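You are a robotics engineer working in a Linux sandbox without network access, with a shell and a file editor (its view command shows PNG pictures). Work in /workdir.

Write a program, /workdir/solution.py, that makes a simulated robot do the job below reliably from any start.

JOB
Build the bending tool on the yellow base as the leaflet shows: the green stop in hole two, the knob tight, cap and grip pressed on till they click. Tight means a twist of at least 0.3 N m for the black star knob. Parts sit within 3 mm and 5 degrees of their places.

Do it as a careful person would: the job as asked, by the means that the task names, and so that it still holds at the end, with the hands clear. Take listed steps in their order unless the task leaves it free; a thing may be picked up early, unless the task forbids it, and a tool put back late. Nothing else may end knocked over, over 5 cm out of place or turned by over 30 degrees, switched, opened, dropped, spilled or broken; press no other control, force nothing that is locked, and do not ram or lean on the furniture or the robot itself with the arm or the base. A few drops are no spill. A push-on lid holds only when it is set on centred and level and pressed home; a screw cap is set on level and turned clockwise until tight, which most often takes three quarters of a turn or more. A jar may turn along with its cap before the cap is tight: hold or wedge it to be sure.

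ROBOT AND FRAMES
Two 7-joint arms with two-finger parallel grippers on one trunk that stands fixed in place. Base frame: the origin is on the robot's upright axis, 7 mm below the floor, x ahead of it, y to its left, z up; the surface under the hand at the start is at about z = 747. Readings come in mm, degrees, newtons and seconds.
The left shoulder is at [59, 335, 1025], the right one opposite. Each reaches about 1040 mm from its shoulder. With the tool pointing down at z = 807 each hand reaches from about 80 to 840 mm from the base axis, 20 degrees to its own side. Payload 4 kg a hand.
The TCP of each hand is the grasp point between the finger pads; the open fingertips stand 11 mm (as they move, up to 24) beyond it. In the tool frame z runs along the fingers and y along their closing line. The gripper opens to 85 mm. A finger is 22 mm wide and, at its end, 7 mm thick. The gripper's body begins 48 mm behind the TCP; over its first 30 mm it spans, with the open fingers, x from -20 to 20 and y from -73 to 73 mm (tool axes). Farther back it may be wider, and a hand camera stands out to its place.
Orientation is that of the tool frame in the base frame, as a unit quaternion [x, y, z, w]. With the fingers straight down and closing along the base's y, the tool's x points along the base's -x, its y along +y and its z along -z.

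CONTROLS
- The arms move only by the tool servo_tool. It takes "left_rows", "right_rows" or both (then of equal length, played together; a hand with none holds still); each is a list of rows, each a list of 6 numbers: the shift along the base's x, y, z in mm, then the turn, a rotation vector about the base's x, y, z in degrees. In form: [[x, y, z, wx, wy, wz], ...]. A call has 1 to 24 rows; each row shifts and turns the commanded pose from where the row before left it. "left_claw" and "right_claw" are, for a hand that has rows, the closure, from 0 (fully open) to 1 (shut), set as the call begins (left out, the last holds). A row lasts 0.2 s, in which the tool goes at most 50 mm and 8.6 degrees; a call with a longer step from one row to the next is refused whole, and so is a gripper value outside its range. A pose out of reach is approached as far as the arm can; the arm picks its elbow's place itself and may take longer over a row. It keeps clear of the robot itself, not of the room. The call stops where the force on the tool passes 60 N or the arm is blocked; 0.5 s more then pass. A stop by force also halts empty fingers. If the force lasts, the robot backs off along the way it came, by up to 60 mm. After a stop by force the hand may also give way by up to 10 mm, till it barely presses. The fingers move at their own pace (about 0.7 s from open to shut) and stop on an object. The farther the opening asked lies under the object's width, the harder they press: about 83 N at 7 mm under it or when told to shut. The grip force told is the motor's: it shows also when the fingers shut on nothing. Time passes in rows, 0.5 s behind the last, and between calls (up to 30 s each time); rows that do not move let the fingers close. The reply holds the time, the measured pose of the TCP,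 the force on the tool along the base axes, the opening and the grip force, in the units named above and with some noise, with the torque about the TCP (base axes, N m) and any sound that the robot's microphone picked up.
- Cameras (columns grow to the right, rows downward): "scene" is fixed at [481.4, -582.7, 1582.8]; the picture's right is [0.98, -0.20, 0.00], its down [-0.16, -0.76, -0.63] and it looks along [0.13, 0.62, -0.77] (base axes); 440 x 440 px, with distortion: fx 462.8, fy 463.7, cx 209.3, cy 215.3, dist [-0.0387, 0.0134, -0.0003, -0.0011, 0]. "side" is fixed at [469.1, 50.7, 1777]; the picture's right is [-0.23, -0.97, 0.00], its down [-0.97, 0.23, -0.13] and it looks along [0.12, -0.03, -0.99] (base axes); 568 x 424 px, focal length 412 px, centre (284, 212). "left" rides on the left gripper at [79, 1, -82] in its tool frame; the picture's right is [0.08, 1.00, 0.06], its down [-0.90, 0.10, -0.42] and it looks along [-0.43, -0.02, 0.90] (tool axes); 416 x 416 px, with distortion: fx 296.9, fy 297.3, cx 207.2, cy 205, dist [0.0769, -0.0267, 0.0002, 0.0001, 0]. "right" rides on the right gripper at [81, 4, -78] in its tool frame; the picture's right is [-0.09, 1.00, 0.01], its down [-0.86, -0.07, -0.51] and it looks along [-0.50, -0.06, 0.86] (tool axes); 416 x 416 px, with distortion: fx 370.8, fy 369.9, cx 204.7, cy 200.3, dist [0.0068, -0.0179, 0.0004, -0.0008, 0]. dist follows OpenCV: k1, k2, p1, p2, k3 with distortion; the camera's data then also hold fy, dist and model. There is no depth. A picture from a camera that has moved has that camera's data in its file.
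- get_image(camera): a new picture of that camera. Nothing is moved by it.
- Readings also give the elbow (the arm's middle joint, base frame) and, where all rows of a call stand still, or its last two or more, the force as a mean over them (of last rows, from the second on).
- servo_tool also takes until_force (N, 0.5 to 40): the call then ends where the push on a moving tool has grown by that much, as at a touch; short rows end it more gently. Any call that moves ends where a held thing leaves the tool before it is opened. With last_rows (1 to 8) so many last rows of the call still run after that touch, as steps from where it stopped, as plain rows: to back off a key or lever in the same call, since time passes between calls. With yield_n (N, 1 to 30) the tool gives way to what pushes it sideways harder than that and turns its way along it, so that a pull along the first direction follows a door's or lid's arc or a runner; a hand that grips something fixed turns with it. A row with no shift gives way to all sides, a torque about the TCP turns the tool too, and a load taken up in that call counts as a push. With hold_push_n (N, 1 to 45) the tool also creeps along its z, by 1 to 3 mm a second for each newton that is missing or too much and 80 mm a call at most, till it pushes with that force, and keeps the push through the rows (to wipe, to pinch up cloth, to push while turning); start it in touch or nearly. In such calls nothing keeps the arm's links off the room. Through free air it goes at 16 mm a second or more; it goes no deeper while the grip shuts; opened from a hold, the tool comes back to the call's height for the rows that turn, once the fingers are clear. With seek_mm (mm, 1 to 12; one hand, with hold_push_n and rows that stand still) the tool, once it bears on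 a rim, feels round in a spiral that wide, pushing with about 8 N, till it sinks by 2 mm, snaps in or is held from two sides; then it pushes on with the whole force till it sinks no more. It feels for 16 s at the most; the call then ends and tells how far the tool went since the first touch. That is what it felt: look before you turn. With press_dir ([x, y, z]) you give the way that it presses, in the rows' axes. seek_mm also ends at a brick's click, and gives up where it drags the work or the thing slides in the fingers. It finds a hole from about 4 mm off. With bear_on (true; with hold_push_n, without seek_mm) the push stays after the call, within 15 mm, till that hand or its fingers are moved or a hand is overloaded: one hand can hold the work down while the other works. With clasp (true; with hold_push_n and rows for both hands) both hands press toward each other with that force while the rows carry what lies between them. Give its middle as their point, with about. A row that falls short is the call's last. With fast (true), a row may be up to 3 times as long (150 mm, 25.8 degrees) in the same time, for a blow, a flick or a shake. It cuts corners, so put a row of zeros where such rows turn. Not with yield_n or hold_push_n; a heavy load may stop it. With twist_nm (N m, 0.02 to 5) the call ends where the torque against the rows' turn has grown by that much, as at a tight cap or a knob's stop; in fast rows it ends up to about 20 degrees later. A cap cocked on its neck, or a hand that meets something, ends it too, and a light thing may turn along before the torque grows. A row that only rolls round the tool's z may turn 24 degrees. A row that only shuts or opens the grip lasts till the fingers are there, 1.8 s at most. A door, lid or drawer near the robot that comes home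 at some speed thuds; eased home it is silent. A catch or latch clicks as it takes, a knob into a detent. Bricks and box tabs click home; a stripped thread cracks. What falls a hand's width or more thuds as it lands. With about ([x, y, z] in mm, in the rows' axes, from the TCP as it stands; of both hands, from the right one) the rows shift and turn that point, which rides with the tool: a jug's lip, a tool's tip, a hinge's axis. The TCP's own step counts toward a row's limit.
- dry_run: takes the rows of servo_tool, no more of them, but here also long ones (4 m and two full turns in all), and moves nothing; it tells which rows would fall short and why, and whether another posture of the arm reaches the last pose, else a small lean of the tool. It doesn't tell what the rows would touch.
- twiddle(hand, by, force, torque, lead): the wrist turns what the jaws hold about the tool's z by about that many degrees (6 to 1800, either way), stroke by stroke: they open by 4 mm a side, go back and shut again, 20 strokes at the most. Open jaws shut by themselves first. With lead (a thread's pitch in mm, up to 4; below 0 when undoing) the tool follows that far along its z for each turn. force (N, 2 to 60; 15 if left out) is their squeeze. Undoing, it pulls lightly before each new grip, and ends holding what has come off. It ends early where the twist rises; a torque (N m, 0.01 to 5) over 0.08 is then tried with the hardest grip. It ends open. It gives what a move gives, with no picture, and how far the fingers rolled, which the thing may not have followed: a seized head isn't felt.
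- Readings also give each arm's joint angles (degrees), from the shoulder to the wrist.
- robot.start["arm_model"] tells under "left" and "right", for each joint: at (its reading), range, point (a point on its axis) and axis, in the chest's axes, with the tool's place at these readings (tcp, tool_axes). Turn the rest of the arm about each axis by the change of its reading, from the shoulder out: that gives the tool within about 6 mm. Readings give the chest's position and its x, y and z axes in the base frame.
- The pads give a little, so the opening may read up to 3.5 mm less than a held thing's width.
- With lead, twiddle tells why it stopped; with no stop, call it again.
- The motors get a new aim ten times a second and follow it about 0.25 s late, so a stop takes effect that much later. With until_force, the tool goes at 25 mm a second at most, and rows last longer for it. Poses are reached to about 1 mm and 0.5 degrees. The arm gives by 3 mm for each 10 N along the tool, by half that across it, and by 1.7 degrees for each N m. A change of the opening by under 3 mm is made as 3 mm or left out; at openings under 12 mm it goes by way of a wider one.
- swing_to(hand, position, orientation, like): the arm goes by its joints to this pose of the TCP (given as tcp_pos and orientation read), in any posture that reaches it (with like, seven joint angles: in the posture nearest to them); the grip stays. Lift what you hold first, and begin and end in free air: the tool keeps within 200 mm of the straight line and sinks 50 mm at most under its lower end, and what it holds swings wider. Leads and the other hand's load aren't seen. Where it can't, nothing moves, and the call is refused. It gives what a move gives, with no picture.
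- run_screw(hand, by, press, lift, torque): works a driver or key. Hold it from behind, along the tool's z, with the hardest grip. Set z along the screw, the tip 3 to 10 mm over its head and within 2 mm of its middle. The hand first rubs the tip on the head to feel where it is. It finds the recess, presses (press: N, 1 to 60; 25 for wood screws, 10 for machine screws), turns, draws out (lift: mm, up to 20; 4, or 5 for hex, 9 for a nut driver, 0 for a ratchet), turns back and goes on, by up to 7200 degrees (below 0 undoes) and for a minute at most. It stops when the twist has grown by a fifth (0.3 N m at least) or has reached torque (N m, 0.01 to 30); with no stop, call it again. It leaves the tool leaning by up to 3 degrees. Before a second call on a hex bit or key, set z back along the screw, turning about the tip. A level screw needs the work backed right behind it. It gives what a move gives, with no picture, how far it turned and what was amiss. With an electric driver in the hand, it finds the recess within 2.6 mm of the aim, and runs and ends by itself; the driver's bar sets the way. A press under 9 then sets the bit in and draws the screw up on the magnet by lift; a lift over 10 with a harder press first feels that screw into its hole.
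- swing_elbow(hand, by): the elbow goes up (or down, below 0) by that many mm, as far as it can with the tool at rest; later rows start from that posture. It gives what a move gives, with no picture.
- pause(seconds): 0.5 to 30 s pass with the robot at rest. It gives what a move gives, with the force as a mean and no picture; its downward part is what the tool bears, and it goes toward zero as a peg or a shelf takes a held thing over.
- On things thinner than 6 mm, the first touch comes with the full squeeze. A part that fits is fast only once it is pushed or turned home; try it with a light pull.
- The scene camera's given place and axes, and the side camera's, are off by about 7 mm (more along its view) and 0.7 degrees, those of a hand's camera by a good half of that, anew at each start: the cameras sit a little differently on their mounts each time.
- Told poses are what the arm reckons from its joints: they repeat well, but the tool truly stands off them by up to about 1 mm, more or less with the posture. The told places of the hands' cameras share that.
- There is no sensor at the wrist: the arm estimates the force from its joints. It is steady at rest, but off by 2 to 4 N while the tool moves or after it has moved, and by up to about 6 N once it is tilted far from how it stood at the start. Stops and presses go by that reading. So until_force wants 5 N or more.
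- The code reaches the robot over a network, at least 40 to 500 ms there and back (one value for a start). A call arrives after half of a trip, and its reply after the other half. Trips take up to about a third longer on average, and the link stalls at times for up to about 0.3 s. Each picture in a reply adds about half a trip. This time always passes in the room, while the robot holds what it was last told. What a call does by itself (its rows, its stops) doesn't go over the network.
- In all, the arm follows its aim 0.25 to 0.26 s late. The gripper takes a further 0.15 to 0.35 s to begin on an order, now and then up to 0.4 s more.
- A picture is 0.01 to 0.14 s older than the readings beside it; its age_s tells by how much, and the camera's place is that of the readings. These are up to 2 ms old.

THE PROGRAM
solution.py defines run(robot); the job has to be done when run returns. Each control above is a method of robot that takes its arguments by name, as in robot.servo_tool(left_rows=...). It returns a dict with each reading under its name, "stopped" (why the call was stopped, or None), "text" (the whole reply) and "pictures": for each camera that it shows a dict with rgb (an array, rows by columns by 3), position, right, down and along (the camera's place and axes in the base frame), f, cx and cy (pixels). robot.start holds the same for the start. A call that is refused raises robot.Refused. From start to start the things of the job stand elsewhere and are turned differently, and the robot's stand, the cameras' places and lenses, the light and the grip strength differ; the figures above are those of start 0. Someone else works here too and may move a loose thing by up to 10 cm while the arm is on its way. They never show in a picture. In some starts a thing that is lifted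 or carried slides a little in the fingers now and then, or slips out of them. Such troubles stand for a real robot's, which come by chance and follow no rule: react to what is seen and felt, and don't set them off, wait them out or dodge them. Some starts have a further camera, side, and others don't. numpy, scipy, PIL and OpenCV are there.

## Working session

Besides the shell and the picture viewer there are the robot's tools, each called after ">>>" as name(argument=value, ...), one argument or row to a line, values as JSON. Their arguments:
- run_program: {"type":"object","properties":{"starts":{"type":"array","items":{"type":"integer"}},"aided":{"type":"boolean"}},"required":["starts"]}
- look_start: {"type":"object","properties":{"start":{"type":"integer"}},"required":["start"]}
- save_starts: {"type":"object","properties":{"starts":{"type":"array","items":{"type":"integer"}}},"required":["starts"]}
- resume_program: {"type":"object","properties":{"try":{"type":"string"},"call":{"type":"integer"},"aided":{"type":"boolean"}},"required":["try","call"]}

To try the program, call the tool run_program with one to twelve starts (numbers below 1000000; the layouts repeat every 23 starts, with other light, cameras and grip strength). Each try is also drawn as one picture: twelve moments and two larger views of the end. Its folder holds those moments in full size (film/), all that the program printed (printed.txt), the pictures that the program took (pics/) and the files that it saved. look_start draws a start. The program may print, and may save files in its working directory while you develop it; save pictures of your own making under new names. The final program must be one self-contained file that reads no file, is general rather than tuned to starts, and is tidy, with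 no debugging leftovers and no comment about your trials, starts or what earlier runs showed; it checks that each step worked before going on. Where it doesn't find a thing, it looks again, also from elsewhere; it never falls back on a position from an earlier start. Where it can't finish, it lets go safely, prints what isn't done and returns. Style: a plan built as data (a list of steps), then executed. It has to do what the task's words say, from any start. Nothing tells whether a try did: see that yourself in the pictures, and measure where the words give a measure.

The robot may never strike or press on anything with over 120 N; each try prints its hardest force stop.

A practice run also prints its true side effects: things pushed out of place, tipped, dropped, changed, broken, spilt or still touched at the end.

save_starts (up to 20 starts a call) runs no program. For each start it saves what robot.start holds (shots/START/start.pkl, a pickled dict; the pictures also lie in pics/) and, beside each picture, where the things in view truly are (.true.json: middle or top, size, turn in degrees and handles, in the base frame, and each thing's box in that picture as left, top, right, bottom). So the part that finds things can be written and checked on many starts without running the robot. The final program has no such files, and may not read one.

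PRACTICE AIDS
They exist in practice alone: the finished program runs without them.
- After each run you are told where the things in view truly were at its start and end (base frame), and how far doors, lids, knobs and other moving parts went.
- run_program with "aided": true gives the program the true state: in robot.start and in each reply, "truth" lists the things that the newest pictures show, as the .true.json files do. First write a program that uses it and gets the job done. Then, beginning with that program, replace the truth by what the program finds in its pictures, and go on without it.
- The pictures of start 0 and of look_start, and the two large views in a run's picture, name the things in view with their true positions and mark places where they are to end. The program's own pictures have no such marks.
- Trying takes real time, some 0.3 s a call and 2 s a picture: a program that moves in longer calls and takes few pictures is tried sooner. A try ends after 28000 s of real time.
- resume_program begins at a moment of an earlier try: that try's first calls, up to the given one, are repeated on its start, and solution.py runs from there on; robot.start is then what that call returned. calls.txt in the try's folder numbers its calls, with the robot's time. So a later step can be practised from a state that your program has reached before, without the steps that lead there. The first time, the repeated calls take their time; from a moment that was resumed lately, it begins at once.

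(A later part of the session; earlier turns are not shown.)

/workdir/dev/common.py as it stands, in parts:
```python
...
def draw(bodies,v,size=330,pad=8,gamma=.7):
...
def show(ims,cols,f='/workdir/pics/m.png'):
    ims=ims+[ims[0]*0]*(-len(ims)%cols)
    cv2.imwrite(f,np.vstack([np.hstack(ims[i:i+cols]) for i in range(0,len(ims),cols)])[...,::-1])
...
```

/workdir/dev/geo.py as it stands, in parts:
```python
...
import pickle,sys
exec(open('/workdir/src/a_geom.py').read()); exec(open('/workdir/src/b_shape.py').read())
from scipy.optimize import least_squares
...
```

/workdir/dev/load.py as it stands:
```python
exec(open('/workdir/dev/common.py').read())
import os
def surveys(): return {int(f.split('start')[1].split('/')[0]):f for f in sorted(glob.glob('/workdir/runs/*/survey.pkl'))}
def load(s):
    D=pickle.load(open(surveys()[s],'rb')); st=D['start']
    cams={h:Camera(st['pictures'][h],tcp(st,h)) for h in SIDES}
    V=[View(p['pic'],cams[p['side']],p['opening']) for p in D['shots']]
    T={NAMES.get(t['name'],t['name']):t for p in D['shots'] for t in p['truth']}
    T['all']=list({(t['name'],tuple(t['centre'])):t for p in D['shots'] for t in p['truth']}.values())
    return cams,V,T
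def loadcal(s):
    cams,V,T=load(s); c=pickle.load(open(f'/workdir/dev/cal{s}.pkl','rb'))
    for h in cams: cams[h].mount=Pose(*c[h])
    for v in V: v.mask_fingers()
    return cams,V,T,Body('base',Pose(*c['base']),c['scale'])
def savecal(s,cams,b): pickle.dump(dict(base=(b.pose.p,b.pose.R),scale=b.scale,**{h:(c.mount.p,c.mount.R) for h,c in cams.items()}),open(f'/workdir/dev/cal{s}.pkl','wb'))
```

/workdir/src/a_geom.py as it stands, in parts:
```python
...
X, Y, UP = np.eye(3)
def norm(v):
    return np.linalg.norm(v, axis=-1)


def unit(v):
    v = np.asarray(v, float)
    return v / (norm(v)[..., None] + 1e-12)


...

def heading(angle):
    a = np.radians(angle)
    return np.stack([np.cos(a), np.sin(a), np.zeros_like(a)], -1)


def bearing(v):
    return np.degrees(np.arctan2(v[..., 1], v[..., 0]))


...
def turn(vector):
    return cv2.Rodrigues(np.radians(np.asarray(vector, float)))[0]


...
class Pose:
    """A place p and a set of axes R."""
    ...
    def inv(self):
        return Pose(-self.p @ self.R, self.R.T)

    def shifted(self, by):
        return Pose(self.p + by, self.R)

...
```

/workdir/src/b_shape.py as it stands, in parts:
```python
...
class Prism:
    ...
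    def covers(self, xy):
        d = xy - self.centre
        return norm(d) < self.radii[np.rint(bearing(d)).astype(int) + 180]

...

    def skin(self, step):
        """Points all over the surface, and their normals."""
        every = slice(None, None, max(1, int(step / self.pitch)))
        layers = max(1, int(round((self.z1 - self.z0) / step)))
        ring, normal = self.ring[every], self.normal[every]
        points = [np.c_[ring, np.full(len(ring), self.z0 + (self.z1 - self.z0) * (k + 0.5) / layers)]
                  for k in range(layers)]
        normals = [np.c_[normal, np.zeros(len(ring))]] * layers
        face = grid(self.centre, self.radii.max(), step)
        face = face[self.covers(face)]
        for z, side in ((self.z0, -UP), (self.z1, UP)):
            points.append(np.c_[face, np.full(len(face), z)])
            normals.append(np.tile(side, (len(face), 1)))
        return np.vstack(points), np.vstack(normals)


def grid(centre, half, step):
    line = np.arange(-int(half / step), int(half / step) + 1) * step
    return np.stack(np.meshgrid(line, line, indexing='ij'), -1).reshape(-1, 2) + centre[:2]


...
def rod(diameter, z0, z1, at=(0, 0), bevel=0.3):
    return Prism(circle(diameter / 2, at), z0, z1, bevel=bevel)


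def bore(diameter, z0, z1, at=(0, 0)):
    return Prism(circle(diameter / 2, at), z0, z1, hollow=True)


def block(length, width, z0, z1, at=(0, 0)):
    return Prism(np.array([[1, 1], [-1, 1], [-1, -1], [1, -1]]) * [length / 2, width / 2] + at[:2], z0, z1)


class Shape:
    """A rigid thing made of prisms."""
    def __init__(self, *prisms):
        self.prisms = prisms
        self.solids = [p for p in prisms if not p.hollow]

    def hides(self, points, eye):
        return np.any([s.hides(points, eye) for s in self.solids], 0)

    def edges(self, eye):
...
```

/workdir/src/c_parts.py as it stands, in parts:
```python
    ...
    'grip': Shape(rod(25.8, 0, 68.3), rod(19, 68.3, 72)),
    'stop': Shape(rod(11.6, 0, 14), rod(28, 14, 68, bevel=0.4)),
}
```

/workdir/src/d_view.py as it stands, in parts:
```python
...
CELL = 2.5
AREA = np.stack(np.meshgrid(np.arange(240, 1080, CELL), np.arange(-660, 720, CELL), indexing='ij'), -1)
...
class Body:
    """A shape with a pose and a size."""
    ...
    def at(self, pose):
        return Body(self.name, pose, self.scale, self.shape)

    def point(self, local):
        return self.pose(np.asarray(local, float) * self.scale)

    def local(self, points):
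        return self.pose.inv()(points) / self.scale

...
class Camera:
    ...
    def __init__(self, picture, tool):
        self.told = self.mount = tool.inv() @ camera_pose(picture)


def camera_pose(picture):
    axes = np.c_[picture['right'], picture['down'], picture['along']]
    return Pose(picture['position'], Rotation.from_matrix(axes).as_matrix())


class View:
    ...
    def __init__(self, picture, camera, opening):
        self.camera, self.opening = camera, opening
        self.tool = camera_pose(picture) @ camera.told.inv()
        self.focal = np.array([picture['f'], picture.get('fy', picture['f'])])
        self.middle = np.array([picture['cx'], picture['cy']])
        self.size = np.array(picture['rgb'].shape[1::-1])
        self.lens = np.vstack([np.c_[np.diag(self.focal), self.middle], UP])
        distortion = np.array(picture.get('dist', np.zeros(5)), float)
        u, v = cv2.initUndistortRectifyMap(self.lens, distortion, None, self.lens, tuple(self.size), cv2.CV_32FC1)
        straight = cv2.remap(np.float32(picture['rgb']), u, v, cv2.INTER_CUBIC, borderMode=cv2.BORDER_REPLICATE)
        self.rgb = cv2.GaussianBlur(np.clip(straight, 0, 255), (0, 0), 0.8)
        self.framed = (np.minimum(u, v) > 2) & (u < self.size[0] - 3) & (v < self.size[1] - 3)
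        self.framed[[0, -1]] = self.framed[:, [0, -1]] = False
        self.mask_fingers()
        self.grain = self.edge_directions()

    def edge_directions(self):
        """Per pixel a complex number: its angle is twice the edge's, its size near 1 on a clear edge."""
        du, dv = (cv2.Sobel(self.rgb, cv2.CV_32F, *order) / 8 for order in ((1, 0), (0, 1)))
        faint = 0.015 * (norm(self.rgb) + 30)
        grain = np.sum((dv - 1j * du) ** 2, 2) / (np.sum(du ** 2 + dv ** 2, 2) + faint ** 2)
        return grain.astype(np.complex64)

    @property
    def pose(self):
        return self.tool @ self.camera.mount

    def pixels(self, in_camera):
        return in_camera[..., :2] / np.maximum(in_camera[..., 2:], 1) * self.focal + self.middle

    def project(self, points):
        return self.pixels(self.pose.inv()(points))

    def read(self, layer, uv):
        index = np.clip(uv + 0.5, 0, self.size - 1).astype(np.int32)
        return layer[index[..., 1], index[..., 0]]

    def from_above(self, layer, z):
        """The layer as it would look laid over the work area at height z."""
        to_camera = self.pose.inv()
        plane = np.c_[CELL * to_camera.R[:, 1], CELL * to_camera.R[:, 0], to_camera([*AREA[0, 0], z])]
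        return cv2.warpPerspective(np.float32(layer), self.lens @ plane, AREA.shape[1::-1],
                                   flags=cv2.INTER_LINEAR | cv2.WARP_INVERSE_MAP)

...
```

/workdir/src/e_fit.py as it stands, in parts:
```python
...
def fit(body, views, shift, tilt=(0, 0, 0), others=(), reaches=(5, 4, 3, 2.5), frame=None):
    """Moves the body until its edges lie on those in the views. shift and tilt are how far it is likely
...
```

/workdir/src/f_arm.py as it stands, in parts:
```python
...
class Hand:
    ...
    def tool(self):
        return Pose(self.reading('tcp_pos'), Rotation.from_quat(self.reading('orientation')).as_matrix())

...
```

```bash
cd /workdir && python - <<'EOF'
s=open('src/c_parts.py').read()
s=s.replace('''    'stop': Shape(rod(11.6, 0, 14), rod(28, 14, 68, bevel=0.4)),
}''','''    'stop': Shape(rod(11.6, 0, 14), rod(28, 14, 68, bevel=0.4)),
    'holder': Shape(block(224, 84, 0, 3), block(99, 35, 3, 17), *(bore(13, 3, 17, (x, 0)) for x in (-32, 32)),
                    *(rod(9, 3, 13, (x, 0)) for x in (-88, 88))),
    'rest': Shape(block(106, 16, 0, 6), *(block(14, 52, 0, 18, (x, 0)) for x in (-60, 60))),
    'leaflet': Shape(block(420, 306, -1, 0, (0, 153))),
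}
COLOURS = {'base': 'yellow', 'ring': 'yellow', 'lever': 'red', 'die': 'black', 'washer': 'steel', 'knob': 'black',
           'pin': 'steel', 'roller': 'steel', 'cap': 'blue', 'grip': 'black', 'stop': 'green',
           'holder': 'wood', 'rest': 'wood'}''')
open('src/c_parts.py','w').write(s)
s=open('src/b_shape.py').read()
s=s.replace('''        self.solids = [p for p in prisms if not p.hollow]
''','''        self.solids = [p for p in prisms if not p.hollow]
        step = max(2, max(p.radii.max() for p in prisms) / 30)
        self.skin = np.vstack([p.skin(step) for p in self.solids])
        self.middle = (self.skin.min(0) + self.skin.max(0)) / 2
''')
a=s.index('    def skin(self, step):'); b=s.index('def grid(')
s=s[:a]+'''    def skin(self, step):
        """Points all over the surface."""
        ring = self.ring[::max(1, int(step / self.pitch))]
        face = grid(self.centre, self.radii.max(), step)
        face = face[self.covers(face)]
        layers = [(ring, z) for z in np.linspace(self.z0, self.z1, int((self.z1 - self.z0) / step) + 2)]
        return np.vstack([np.c_[xy, np.full(len(xy), z)] for xy, z in layers + [(face, self.z0), (face, self.z1)]])


'''+s[b:]
open('src/b_shape.py','w').write(s)
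s=open('src/d_view.py').read()
s=s.replace('''    def local(self, points):''','''    @property
    def middle(self):
        return self.point(self.shape.middle)

    @property
    def skin(self):
        return self.point(self.shape.skin)

    def local(self, points):''')
s=s.replace('''        self.told = self.mount = tool.inv() @ camera_pose(picture)
''','''        self.told = self.mount = tool.inv() @ camera_pose(picture)
        self.casts = []
''')
s=s.replace('''        self.grain = self.edge_directions()
''','''        self.grain = self.edge_directions()
        self.tint = np.log(self.rgb + 8) @ np.float32([[1 / 3, 1, 0], [1 / 3, -1, 1], [1 / 3, 0, -1]])
        self.usual = np.median(self.tint[self.clear][::7], 0)
        camera.casts.append(self.usual[1:])

    def colour(self, name):
        """Per pixel, from 0 to 1, how much it looks like this colour, judged against the bench's."""
        light, red, yellow = np.moveaxis(self.tint - np.float32([self.usual[0], *np.median(self.camera.casts, 0)]), 2, 0)
        return self.clear * {
            'black': lambda: ramp(light, -0.2, -0.55) * ramp(np.hypot(red + 0.1, yellow + 0.1), 0.4, 0.25),
            'steel': lambda: ramp(red + yellow, -0.03, -0.13) * ramp(red + yellow, -0.7, -0.5) * ramp(light, -0.8, -0.5),
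            'wood': lambda: ramp(red + yellow, 0.05, 0.18) * ramp(red, 0.35, 0.25),
            'yellow': lambda: ramp(yellow, 0.1, 0.4) * ramp(np.abs(red - 0.15), 0.4, 0.25),
            'red': lambda: ramp(red, 0.25, 0.45) * ramp(yellow - red, 0.1, -0.1),
            'green': lambda: ramp(red, -0.15, -0.35) * ramp(yellow, -0.15, 0),
            'blue': lambda: ramp(yellow, -0.25, -0.4) * ramp(red, -0.1, -0.2),
        }[name]()
''')
open('src/d_view.py','w').write(s)
s=open('src/a_geom.py').read()
s=s.replace('''def heading(angle):''','''def ramp(value, zero, one):
    return np.clip((value - zero) / (one - zero), 0, 1)


def heading(angle):''')
open('src/a_geom.py','w').write(s)
EOF
cat > src/g_find.py <<'EOF'


# ---------------------------------------------------------------- finding things

# How each thing may lie: the tilt of its axis, how far over the bench, and the turns worth trying.
ONCE, HALF, ROUND, FINE = (0,), range(0, 180, 12), range(0, 360, 12), range(0, 360, 4)
USUAL_WAYS = {
    'base': [(0, 0, ONCE)], 'holder': [(0, 0, FINE[:45])], 'rest': [(0, 0, FINE[:45])],
    'ring': [(0, 8, ONCE), (0, 2, ONCE)], 'washer': [(0, 8, ONCE)], 'lever': [(3, 2, FINE)],
    'die': [(0, 0, ONCE)], 'knob': [(0, 0, ROUND[:5])], 'pin': [(0, 1, ONCE)], 'roller': [(0, 0, ONCE)],
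    'cap': [(0, 0, ONCE)], 'grip': [(90, 0, ROUND)], 'stop': [(0, 0, ONCE)],
}


def laid(name, scale, tilt, yaw, spot):
    """The thing with its middle over the spot and its lowest point at the spot's height."""
    body = Body(name, Pose(R=turn(yaw * UP) @ turn(tilt * Y)), scale)
    return body.at(body.pose.shifted(spot - np.r_[body.middle[:2], body.skin[:, 2].min()]))


def overlay(views, layers, z):
    """The mean of the views' layers over the work area at height z."""
    total = sum(view.from_above(layer, z) for view, layer in zip(views, layers))
    return total / (sum(view.from_above(view.clear, z) for view in views) + 0.2)


def footprint(body):
    cells = np.rint((body.skin - body.middle)[:, :2] / CELL).astype(int)
    half = np.abs(cells).max(0) + 2
    mask = np.zeros(2 * half + 1, np.float32)
    mask[tuple((cells + half).T)] = 1
    return cv2.morphologyEx(mask, cv2.MORPH_CLOSE, np.ones((3, 3)))


def edge_scores(body, views, shifts):
    """How well the body's edges show in the views, for each of these (small) shifts of it."""
    total, weight = np.zeros(len(shifts)), 0.6
    for view in views:
        if view.read(view.clear, view.project(body.point(body.shape.skin[::97]))).any():
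            points, ways = body.edges(view.pose.p)
            points, ways = (a[::len(a) // 70 + 1] for a in (points, ways))
            along = unit(view.project(points + 0.1 * ways) - view.project(points)) @ [1, -1j]
            uv = view.project(points + shifts[:, None])
            clear = view.read(view.clear, uv)
            total += np.mean((view.read(view.grain, uv) * along ** 2).real * clear, 1)
            weight += clear.mean(1)
    return total / weight


def scan(body, views, merit):
    """Tries the body on all cells of some merit; gives (score, body) for the best of each patch."""
    cells = np.argwhere(merit > 0)
    patches = (cells // 20) @ [1000, 1]
    for patch in np.unique(patches):
        index = tuple(cells[patches == patch].T)
        shifts = np.c_[AREA[index] - body.middle[:2], np.zeros(len(index[0]))]
        centre = shifts.mean(0)
        scores = edge_scores(body.at(body.pose.shifted(centre)), views, shifts - centre) * merit[index]
        yield scores.max(), merit[index][scores.argmax()], body.at(body.pose.shifted(shifts[scores.argmax()]))


def fit_lying(body, views, others=(), reaches=(6, 4, 3, 2.5)):
    """Fits a thing that lies loose on the bench."""
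    views = [view for view in views if view.read(view.clear, view.project(body.point(body.shape.skin[::97]))).any()]
    tilt = 6 if body.name == 'lever' else 0
    return fit(body, views, (5, 5, 3), (tilt, tilt, 8), others, reaches, Pose(body.middle))


def candidates(name, ways, views, bench, scale, free, count=6):
    """The likeliest poses of the thing, each as (score, body)."""
    layers = [view.colour(COLOURS[name]) for view in views]
    busy = [cv2.blur(np.abs(view.grain) * view.clear, (21, 21)) for view in views]
    found = []
    for tilt, height, yaws in ways:
        bodies = [laid(name, scale, tilt, yaw, (bench + height) * UP) for yaw in yaws]
        z = min(bodies[0].middle[2], bench + 20) if name == 'lever' else bodies[0].middle[2]
        colour, edgy = overlay(views, layers, z) * free, overlay(views, busy, z)
        for body in bodies:
            mask = footprint(body)
            cover, edges = (cv2.filter2D(layer, -1, mask / mask.sum()) for layer in (colour, edgy))
            likely = (cover > (0.5 if len(yaws) > 5 else 0.25)) & (edges > 0.08)
            found += scan(body, views, np.sqrt(np.abs(cover)) * likely)
    best = []
    for _, merit, body in sorted(found, key=lambda item: -item[0]):
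        if len(best) < count and all(norm(body.pose.p - other.pose.p) > 15 for _, other in best):
            best.append((merit, body))
    fitted = [(merit, *fit_lying(body, views)) for merit, body in best]
    return [(merit * np.sqrt(share * max(0, edge_scores(body, views, np.zeros((1, 3)))[0])), body)
            for merit, body, share in fitted]
EOF
cat > dev/t2.py <<'EOF'
exec(open('/workdir/dev/load.py').read())
TN={'holder':'pin holder','rest':'lever rest'}
for s in [int(a) for a in sys.argv[1:]]:
    cams,V,T,b=loadcal(s); free=norm(AREA-b.pose.p[:2])>77*b.scale; out=[]
    for n in USUAL_WAYS:
        if n=='base': continue
        t=time.time(); C=sorted(candidates(n,USUAL_WAYS[n],V,b.pose.p[2],b.scale,free),key=lambda c:-c[0]); tt=T.get(TN.get(n,n))
        if tt is None: out.append(f'{n} ? {C[0][0] if C else 0:.2f}'); continue
        good=[c for c in C if norm(c[1].middle[:2]-tt['centre'][:2])<8]; bad=[c for c in C if c not in good]
        out.append(f"{n} {good[0][0] if good else 0:.2f}/{bad[0][0] if bad else 0:.2f} e{norm(good[0][1].middle-tt['centre']) if good else 99:.1f} {time.time()-t:.0f}s")
    print(s,' | '.join(out),flush=True)
EOF
python dev/t2.py 1 2 4 & python dev/t2.py 6 9 12; wait
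```

```text
6 holder 0.54/0.23 e1.0 9s | rest 0.58/0.25 e1.2 17s | ring 0.67/0.29 e0.8 1s | washer 0.54/0.35 e0.6 0s | lever 0.66/0.24 e1.7 4s | die 0.67/0.31 e0.3 1s | knob 0.61/0.30 e1.6 3s | pin 0.26/0.26 e0.5 1s | roller 0.40/0.44 e1.4 1s | cap 0.70/0.00 e0.7 0s | grip 0.65/0.38 e3.0 4s | stop 0.61/0.07 e1.6 0s
1 holder 0.63/0.34 e1.1 9s | rest 0.67/0.22 e0.5 17s | ring 0.69/0.27 e1.0 1s | washer 0.64/0.44 e0.9 1s | lever 0.72/0.39 e0.9 5s | die 0.70/0.31 e1.4 1s | knob 0.61/0.30 e0.9 3s | pin 0.39/0.24 e0.8 1s | roller 0.61/0.50 e0.7 1s | cap 0.75/0.20 e1.4 0s | grip 0.69/0.53 e3.8 7s | stop 0.71/0.03 e1.2 0s
9 holder 0.56/0.30 e1.2 6s | rest 0.68/0.23 e0.7 13s | ring 0.64/0.22 e1.0 1s | washer 0.48/0.48 e0.8 1s | lever 0.65/0.24 e0.9 4s | die 0.59/0.24 e1.1 1s | knob 0.59/0.28 e1.0 3s | pin 0.39/0.27 e1.3 1s | roller 0.58/0.35 e1.0 1s | cap 0.65/0.15 e1.4 0s | grip 0.62/0.44 e3.2 5s | stop 0.62/0.10 e1.4 0s
2 holder 0.64/0.36 e0.7 12s | rest 0.64/0.30 e0.7 21s | ring 0.63/0.30 e1.2 1s | washer 0.60/0.38 e1.0 1s | lever 0.66/0.34 e0.7 4s | die 0.67/0.29 e0.5 1s | knob 0.64/0.28 e1.1 3s | pin 0.35/0.19 e0.4 1s | roller 0.50/0.50 e0.4 1s | cap 0.68/0.06 e1.4 0s | grip 0.70/0.46 e2.9 6s | stop 0.69/0.09 e0.3 0s
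12 holder 0.62/0.30 e0.4 10s | rest 0.56/0.26 e0.7 19s | ring 0.68/0.31 e0.8 1s | washer 0.52/0.38 e0.7 0s | lever 0.70/0.36 e0.5 4s | die 0.70/0.31 e0.7 1s | knob 0.66/0.30 e0.3 3s | pin 0.24/0.22 e0.9 1s | roller 0.53/0.45 e0.4 0s | cap 0.71/0.17 e0.7 0s | grip 0.58/0.28 e2.7 7s | stop 0.67/0.07 e0.4 0s
4 holder 0.62/0.31 e0.5 8s | rest 0.38/0.26 e0.6 15s | ring 0.70/0.27 e0.8 1s | washer 0.63/0.43 e0.4 1s | lever 0.73/0.36 e1.2 5s | die 0.65/0.26 e0.9 1s | knob 0.61/0.27 e1.1 3s | pin 0.36/0.25 e1.2 1s | roller 0.57/0.50 e0.7 1s | cap 0.71/0.00 e0.9 0s | grip 0.63/0.43 e2.4 5s | stop 0.69/0.09 e1.1 0s
```

```bash
cd /workdir && python - <<'EOF'
s=open('src/g_find.py').read()
a=s.index('        for body in bodies:\n            mask'); b=s.index('    best = []')
s=s[:a]+'''        masks = [footprint(body) for body in bodies]
        covers = [cv2.filter2D(colour, -1, mask) for mask in masks]
        least = 0.25
        if len(yaws) > 5:
            least = np.maximum(0.4, 0.9 * ndimage.maximum_filter(np.max(covers, 0), max(masks[0].shape) // 2))
        for body, mask, cover in zip(bodies, masks, covers):
            if (cover > least).any():
                likely = (cover > least) & (cv2.filter2D(edgy, -1, mask) > 0.08)
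                found += scan(body, views, np.sqrt(cover * likely))
'''+s[b:]
s=s.replace('''    return cv2.morphologyEx(mask, cv2.MORPH_CLOSE, np.ones((3, 3)))''','''    mask = cv2.morphologyEx(mask, cv2.MORPH_CLOSE, np.ones((3, 3)))
    return mask / mask.sum()''')
open('src/g_find.py','w').write(s)
EOF
cat > /tmp/a.py <<'EOF'
exec(open('/workdir/dev/load.py').read())
ims=[]
for s in (1,9,12):
    cams,V,T,b=loadcal(s); free=norm(AREA-b.pose.p[:2])>77*b.scale
    for n in('grip','pin'):
        C=sorted(candidates(n,USUAL_WAYS[n],V,b.pose.p[2],b.scale,free),key=lambda c:-c[0]); B=C[0][1]
        print(s,n,T[n],[(round(c,2),x.middle,round(bearing(x.pose.axis))) for c,x in C[:2]])
        W=sorted([v for v in V if v.read(v.clear,v.project(B.middle))],key=lambda v:norm(v.pose.p-B.middle))
        ims+=[draw(B,v,300) for v in (W*3)[:3]]
show(ims,6)
EOF
python /tmp/a.py
```

```text
1 grip {'name': 'lever grip', 'centre': [556.0, -54.0, 749.0], 'size': [26.0, 26.0, 71.0], 'yaw': 104.0, 'tilt': 90, 'foot_top_z': [736.0, 762.0]} [(np.float64(0.69), array([557.15, -57.55, 749.44]), -76), (np.float64(0.67), array([556.37, -54.39, 749.35]), 104)]
1 pin {'name': 'roller pin', 'centre': [729.0, 214.0, 759.0], 'size': [22.0, 22.0, 46.0], 'yaw': 115.0, 'tilt': 0, 'foot_top_z': [736.0, 782.0]} [(np.float64(0.39), array([729.41, 213.65, 759.53]), -150), (np.float64(0.24), array([1019.17, -462.11,  757.52]), -114)]
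9 grip {'name': 'lever grip', 'centre': [455.0, -107.0, 758.0], 'size': [26.0, 26.0, 71.0], 'yaw': 48.0, 'tilt': 90, 'foot_top_z': [745.0, 771.0]} [(np.float64(0.62), array([ 454.11, -110.09,  758.29]), -132), (np.float64(0.59), array([ 456.  , -107.93,  758.39]), 48)]
9 pin {'name': 'roller pin', 'centre': [481.0, 311.0, 768.0], 'size': [22.0, 22.0, 47.0], 'yaw': -178.0, 'tilt': 0, 'foot_top_z': [745.0, 792.0]} [(np.float64(0.39), array([481.71, 310.5 , 768.91]), -30), (np.float64(0.27), array([ 913.21, -480.4 ,  769.01]), 145)]
12 grip {'name': 'lever grip', 'centre': [892.0, 152.0, 751.0], 'size': [24.0, 24.0, 68.0], 'yaw': 143.0, 'tilt': 90, 'foot_top_z': [739.0, 763.0]} [(np.float64(0.58), array([893.7 , 149.95, 751.22]), -37), (np.float64(0.57), array([891.62, 151.49, 751.13]), 143)]
12 pin {'name': 'roller pin', 'centre': [726.0, 9.0, 761.0], 'size': [21.0, 21.0, 44.0], 'yaw': 21.0, 'tilt': 0, 'foot_top_z': [739.0, 783.0]} [(np.float64(0.24), array([726.38,   9.53, 761.64]), 164), (np.float64(0.22), array([502.56, 110.24, 764.46]), 49)]
```

View /workdir/pics/m.png

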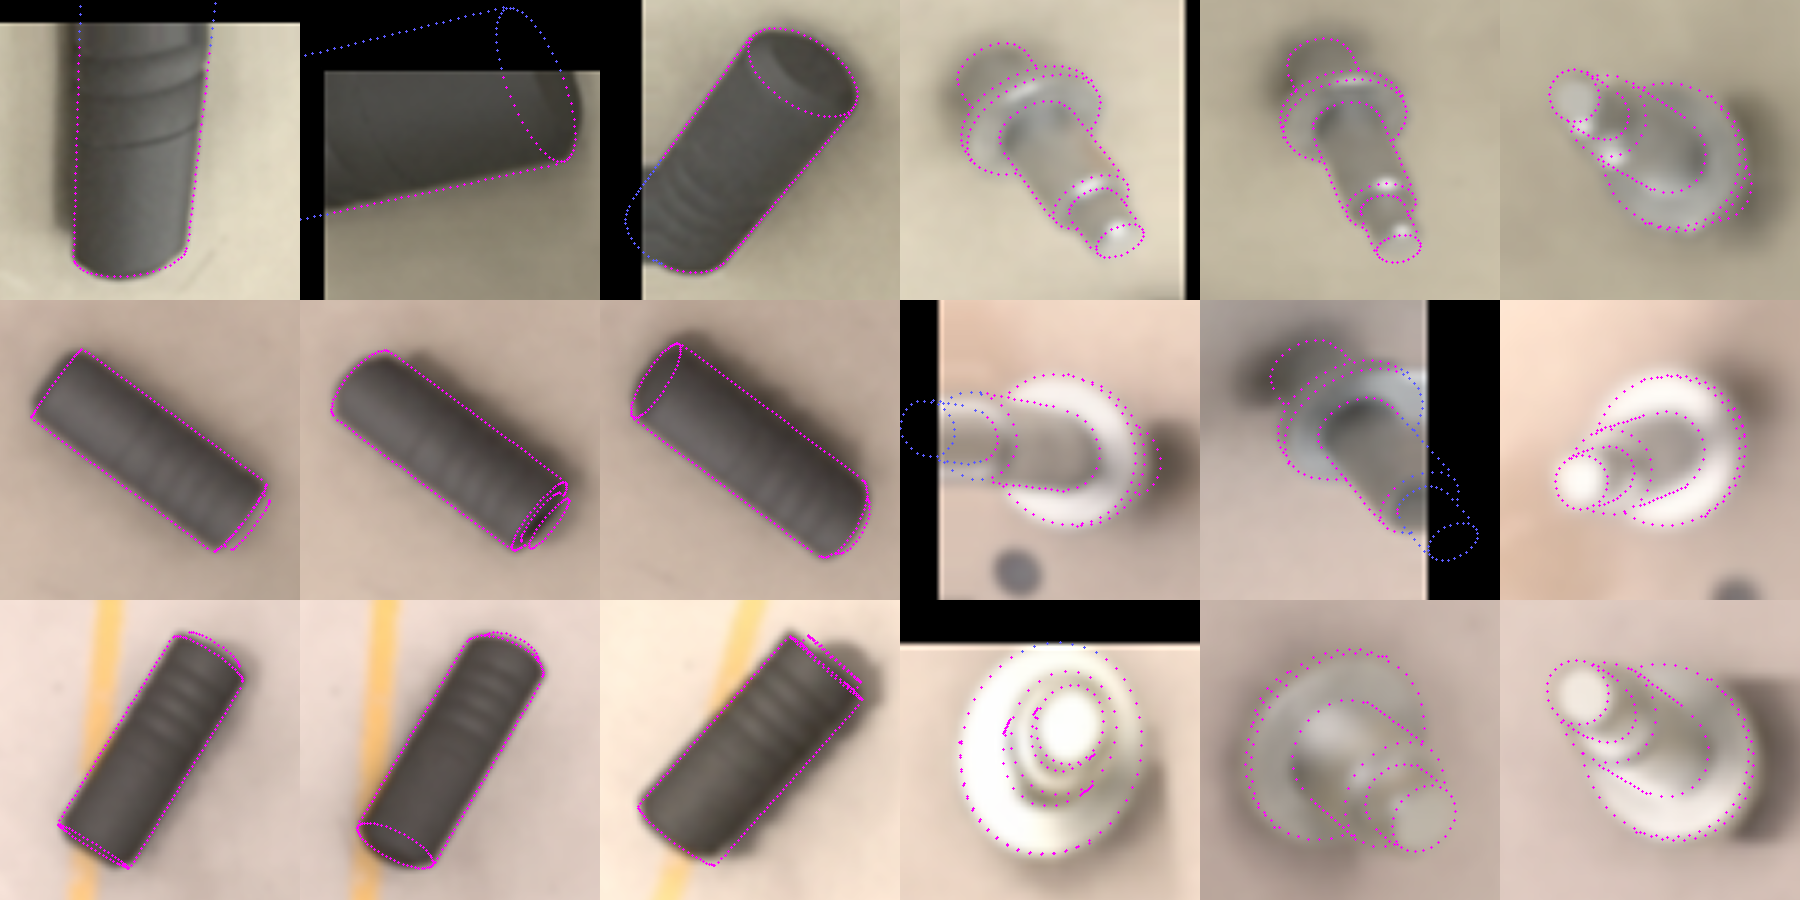

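```bash
cd /workdir && cat > /tmp/a.py <<'EOF'
exec(open('/workdir/dev/load.py').read())
import matplotlib; matplotlib.use('Agg'); import matplotlib.pyplot as plt
plt.figure(figsize=(10,7))
for i,s in enumerate(sorted(surveys())):
    if s==3: continue
    cams,V,T,b=loadcal(s); t=T['grip']
    B,_=fit_lying(laid('grip',b.scale,90,t['yaw'],np.r_[t['centre'][:2],b.pose.p[2]]),V)
    z=np.arange(2,68,.5); tot=0; n=0
    for v in V:
        a=bearing(B.local(v.pose.p))+np.arange(-45,46,5); P=B.point(13*heading(a)[None]+z[:,None,None]*UP); uv=np.float32(v.project(P))
        if v.read(v.clear,uv).all():
            p=cv2.remap(v.tint[...,0],uv[...,0],uv[...,1],1).mean(1); tot=tot+p-ndimage.gaussian_filter1d(p,6); n+=1
    plt.plot(z,tot/n+i*.08)
plt.xticks(range(0,70,4)); plt.grid(); plt.savefig('pics/m.png',dpi=80)
EOF
python /tmp/a.py
```

```text
Traceback (most recent call last):
  File "/tmp/a.py", line 2, in <module>
    import matplotlib; matplotlib.use('Agg'); import matplotlib.pyplot as plt
    ^^^^^^^^^^^^^^^^^
ModuleNotFoundError: No module named 'matplotlib'
```

View /workdir/pics/m.png

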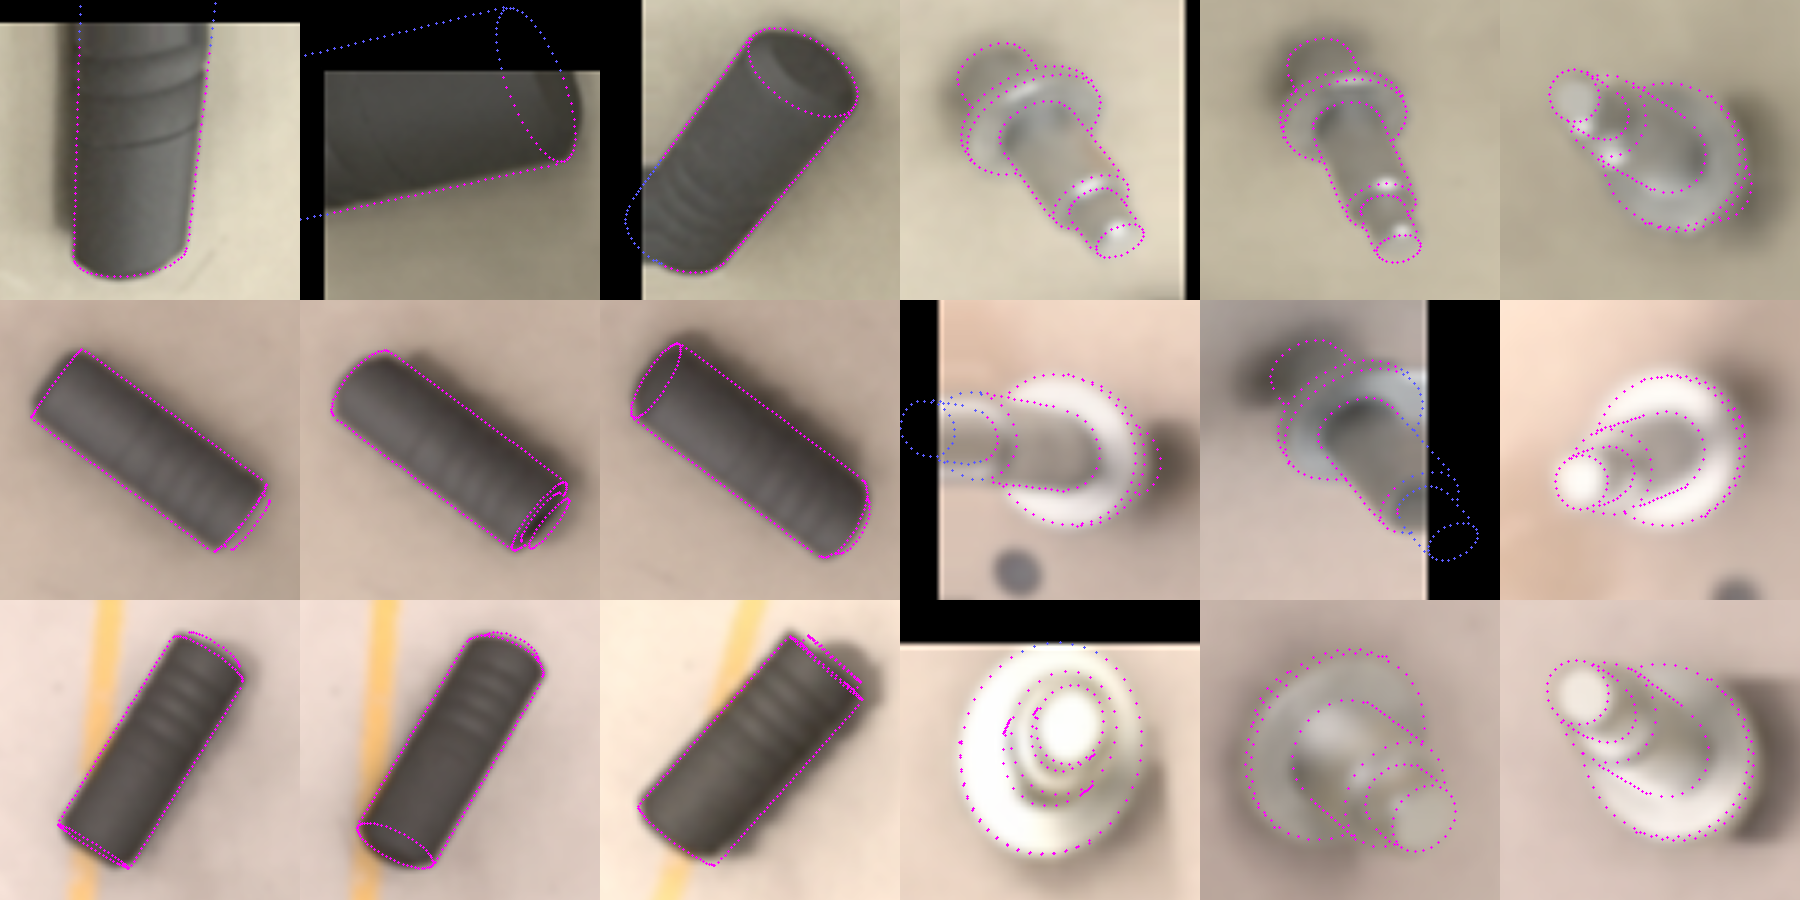

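```bash
cd /workdir && sed -i 's/^import matplotlib.*$/im=np.full((560,700,3),255,np.uint8); im[:,::50]=200/; /^plt.figure/d; s/plt.plot(z,tot\/n+i\*.08)/cv2.polylines(im,[np.int32(np.c_[z*10,40+i*38-tot\/n*400])],False,(0,0,0))/; s/^plt.xticks.*$/cv2.imwrite("pics\/m.png",im)/' /tmp/a.py && python /tmp/a.py
```

```text
(no output)
```

View /workdir/pics/m.png

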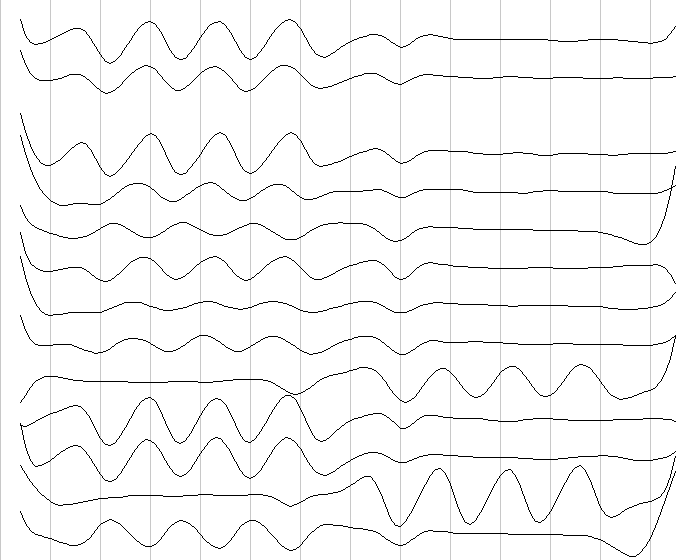

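```bash
cd /workdir && cat >> dev/load.py <<'EOF'
def ortho(V,pose,w,h,k):
    g=np.stack(np.meshgrid(np.arange(-w/2,w/2,1/k),-np.arange(-h/2,h/2,1/k)),-1); P=pose(np.concatenate([g,g[...,:1]*0],-1)); num=0; den=1e-6
    for v in V:
        uv=v.project(P).astype(np.float32); c=v.read(v.clear,uv)[...,None]*(unit(v.pose.p-P)[...,2:]**8); num=num+c*cv2.remap(v.rgb,uv[...,0],uv[...,1],1); den=den+c
    return np.clip(num/den,0,255).astype(np.uint8)
EOF
cat > /tmp/a.py <<'EOF'
exec(open('/workdir/dev/load.py').read())
ims=[];big=[]
for s in (2,9,4):
    cams,V,T,b=loadcal(s); t=T['bar stand']
    if s!=4: ims+=[ortho(V,Pose([*t['centre'][:2],b.pose.p[2]+z],turn(UP*(t['yaw']+90))),220,100,3) for z in (3,30)]
    big.append(ortho(V,Pose(b.pose.p+UP*8,b.pose.R).shifted(b.pose.R[:,0]*300),880,880,.5))
cv2.imwrite('pics/m.png',np.vstack([np.hstack(ims[i:i+2]) for i in range(0,4,2)]+[np.hstack(big)])[...,::-1])
EOF
python /tmp/a.py
```

```text
(no output)
```

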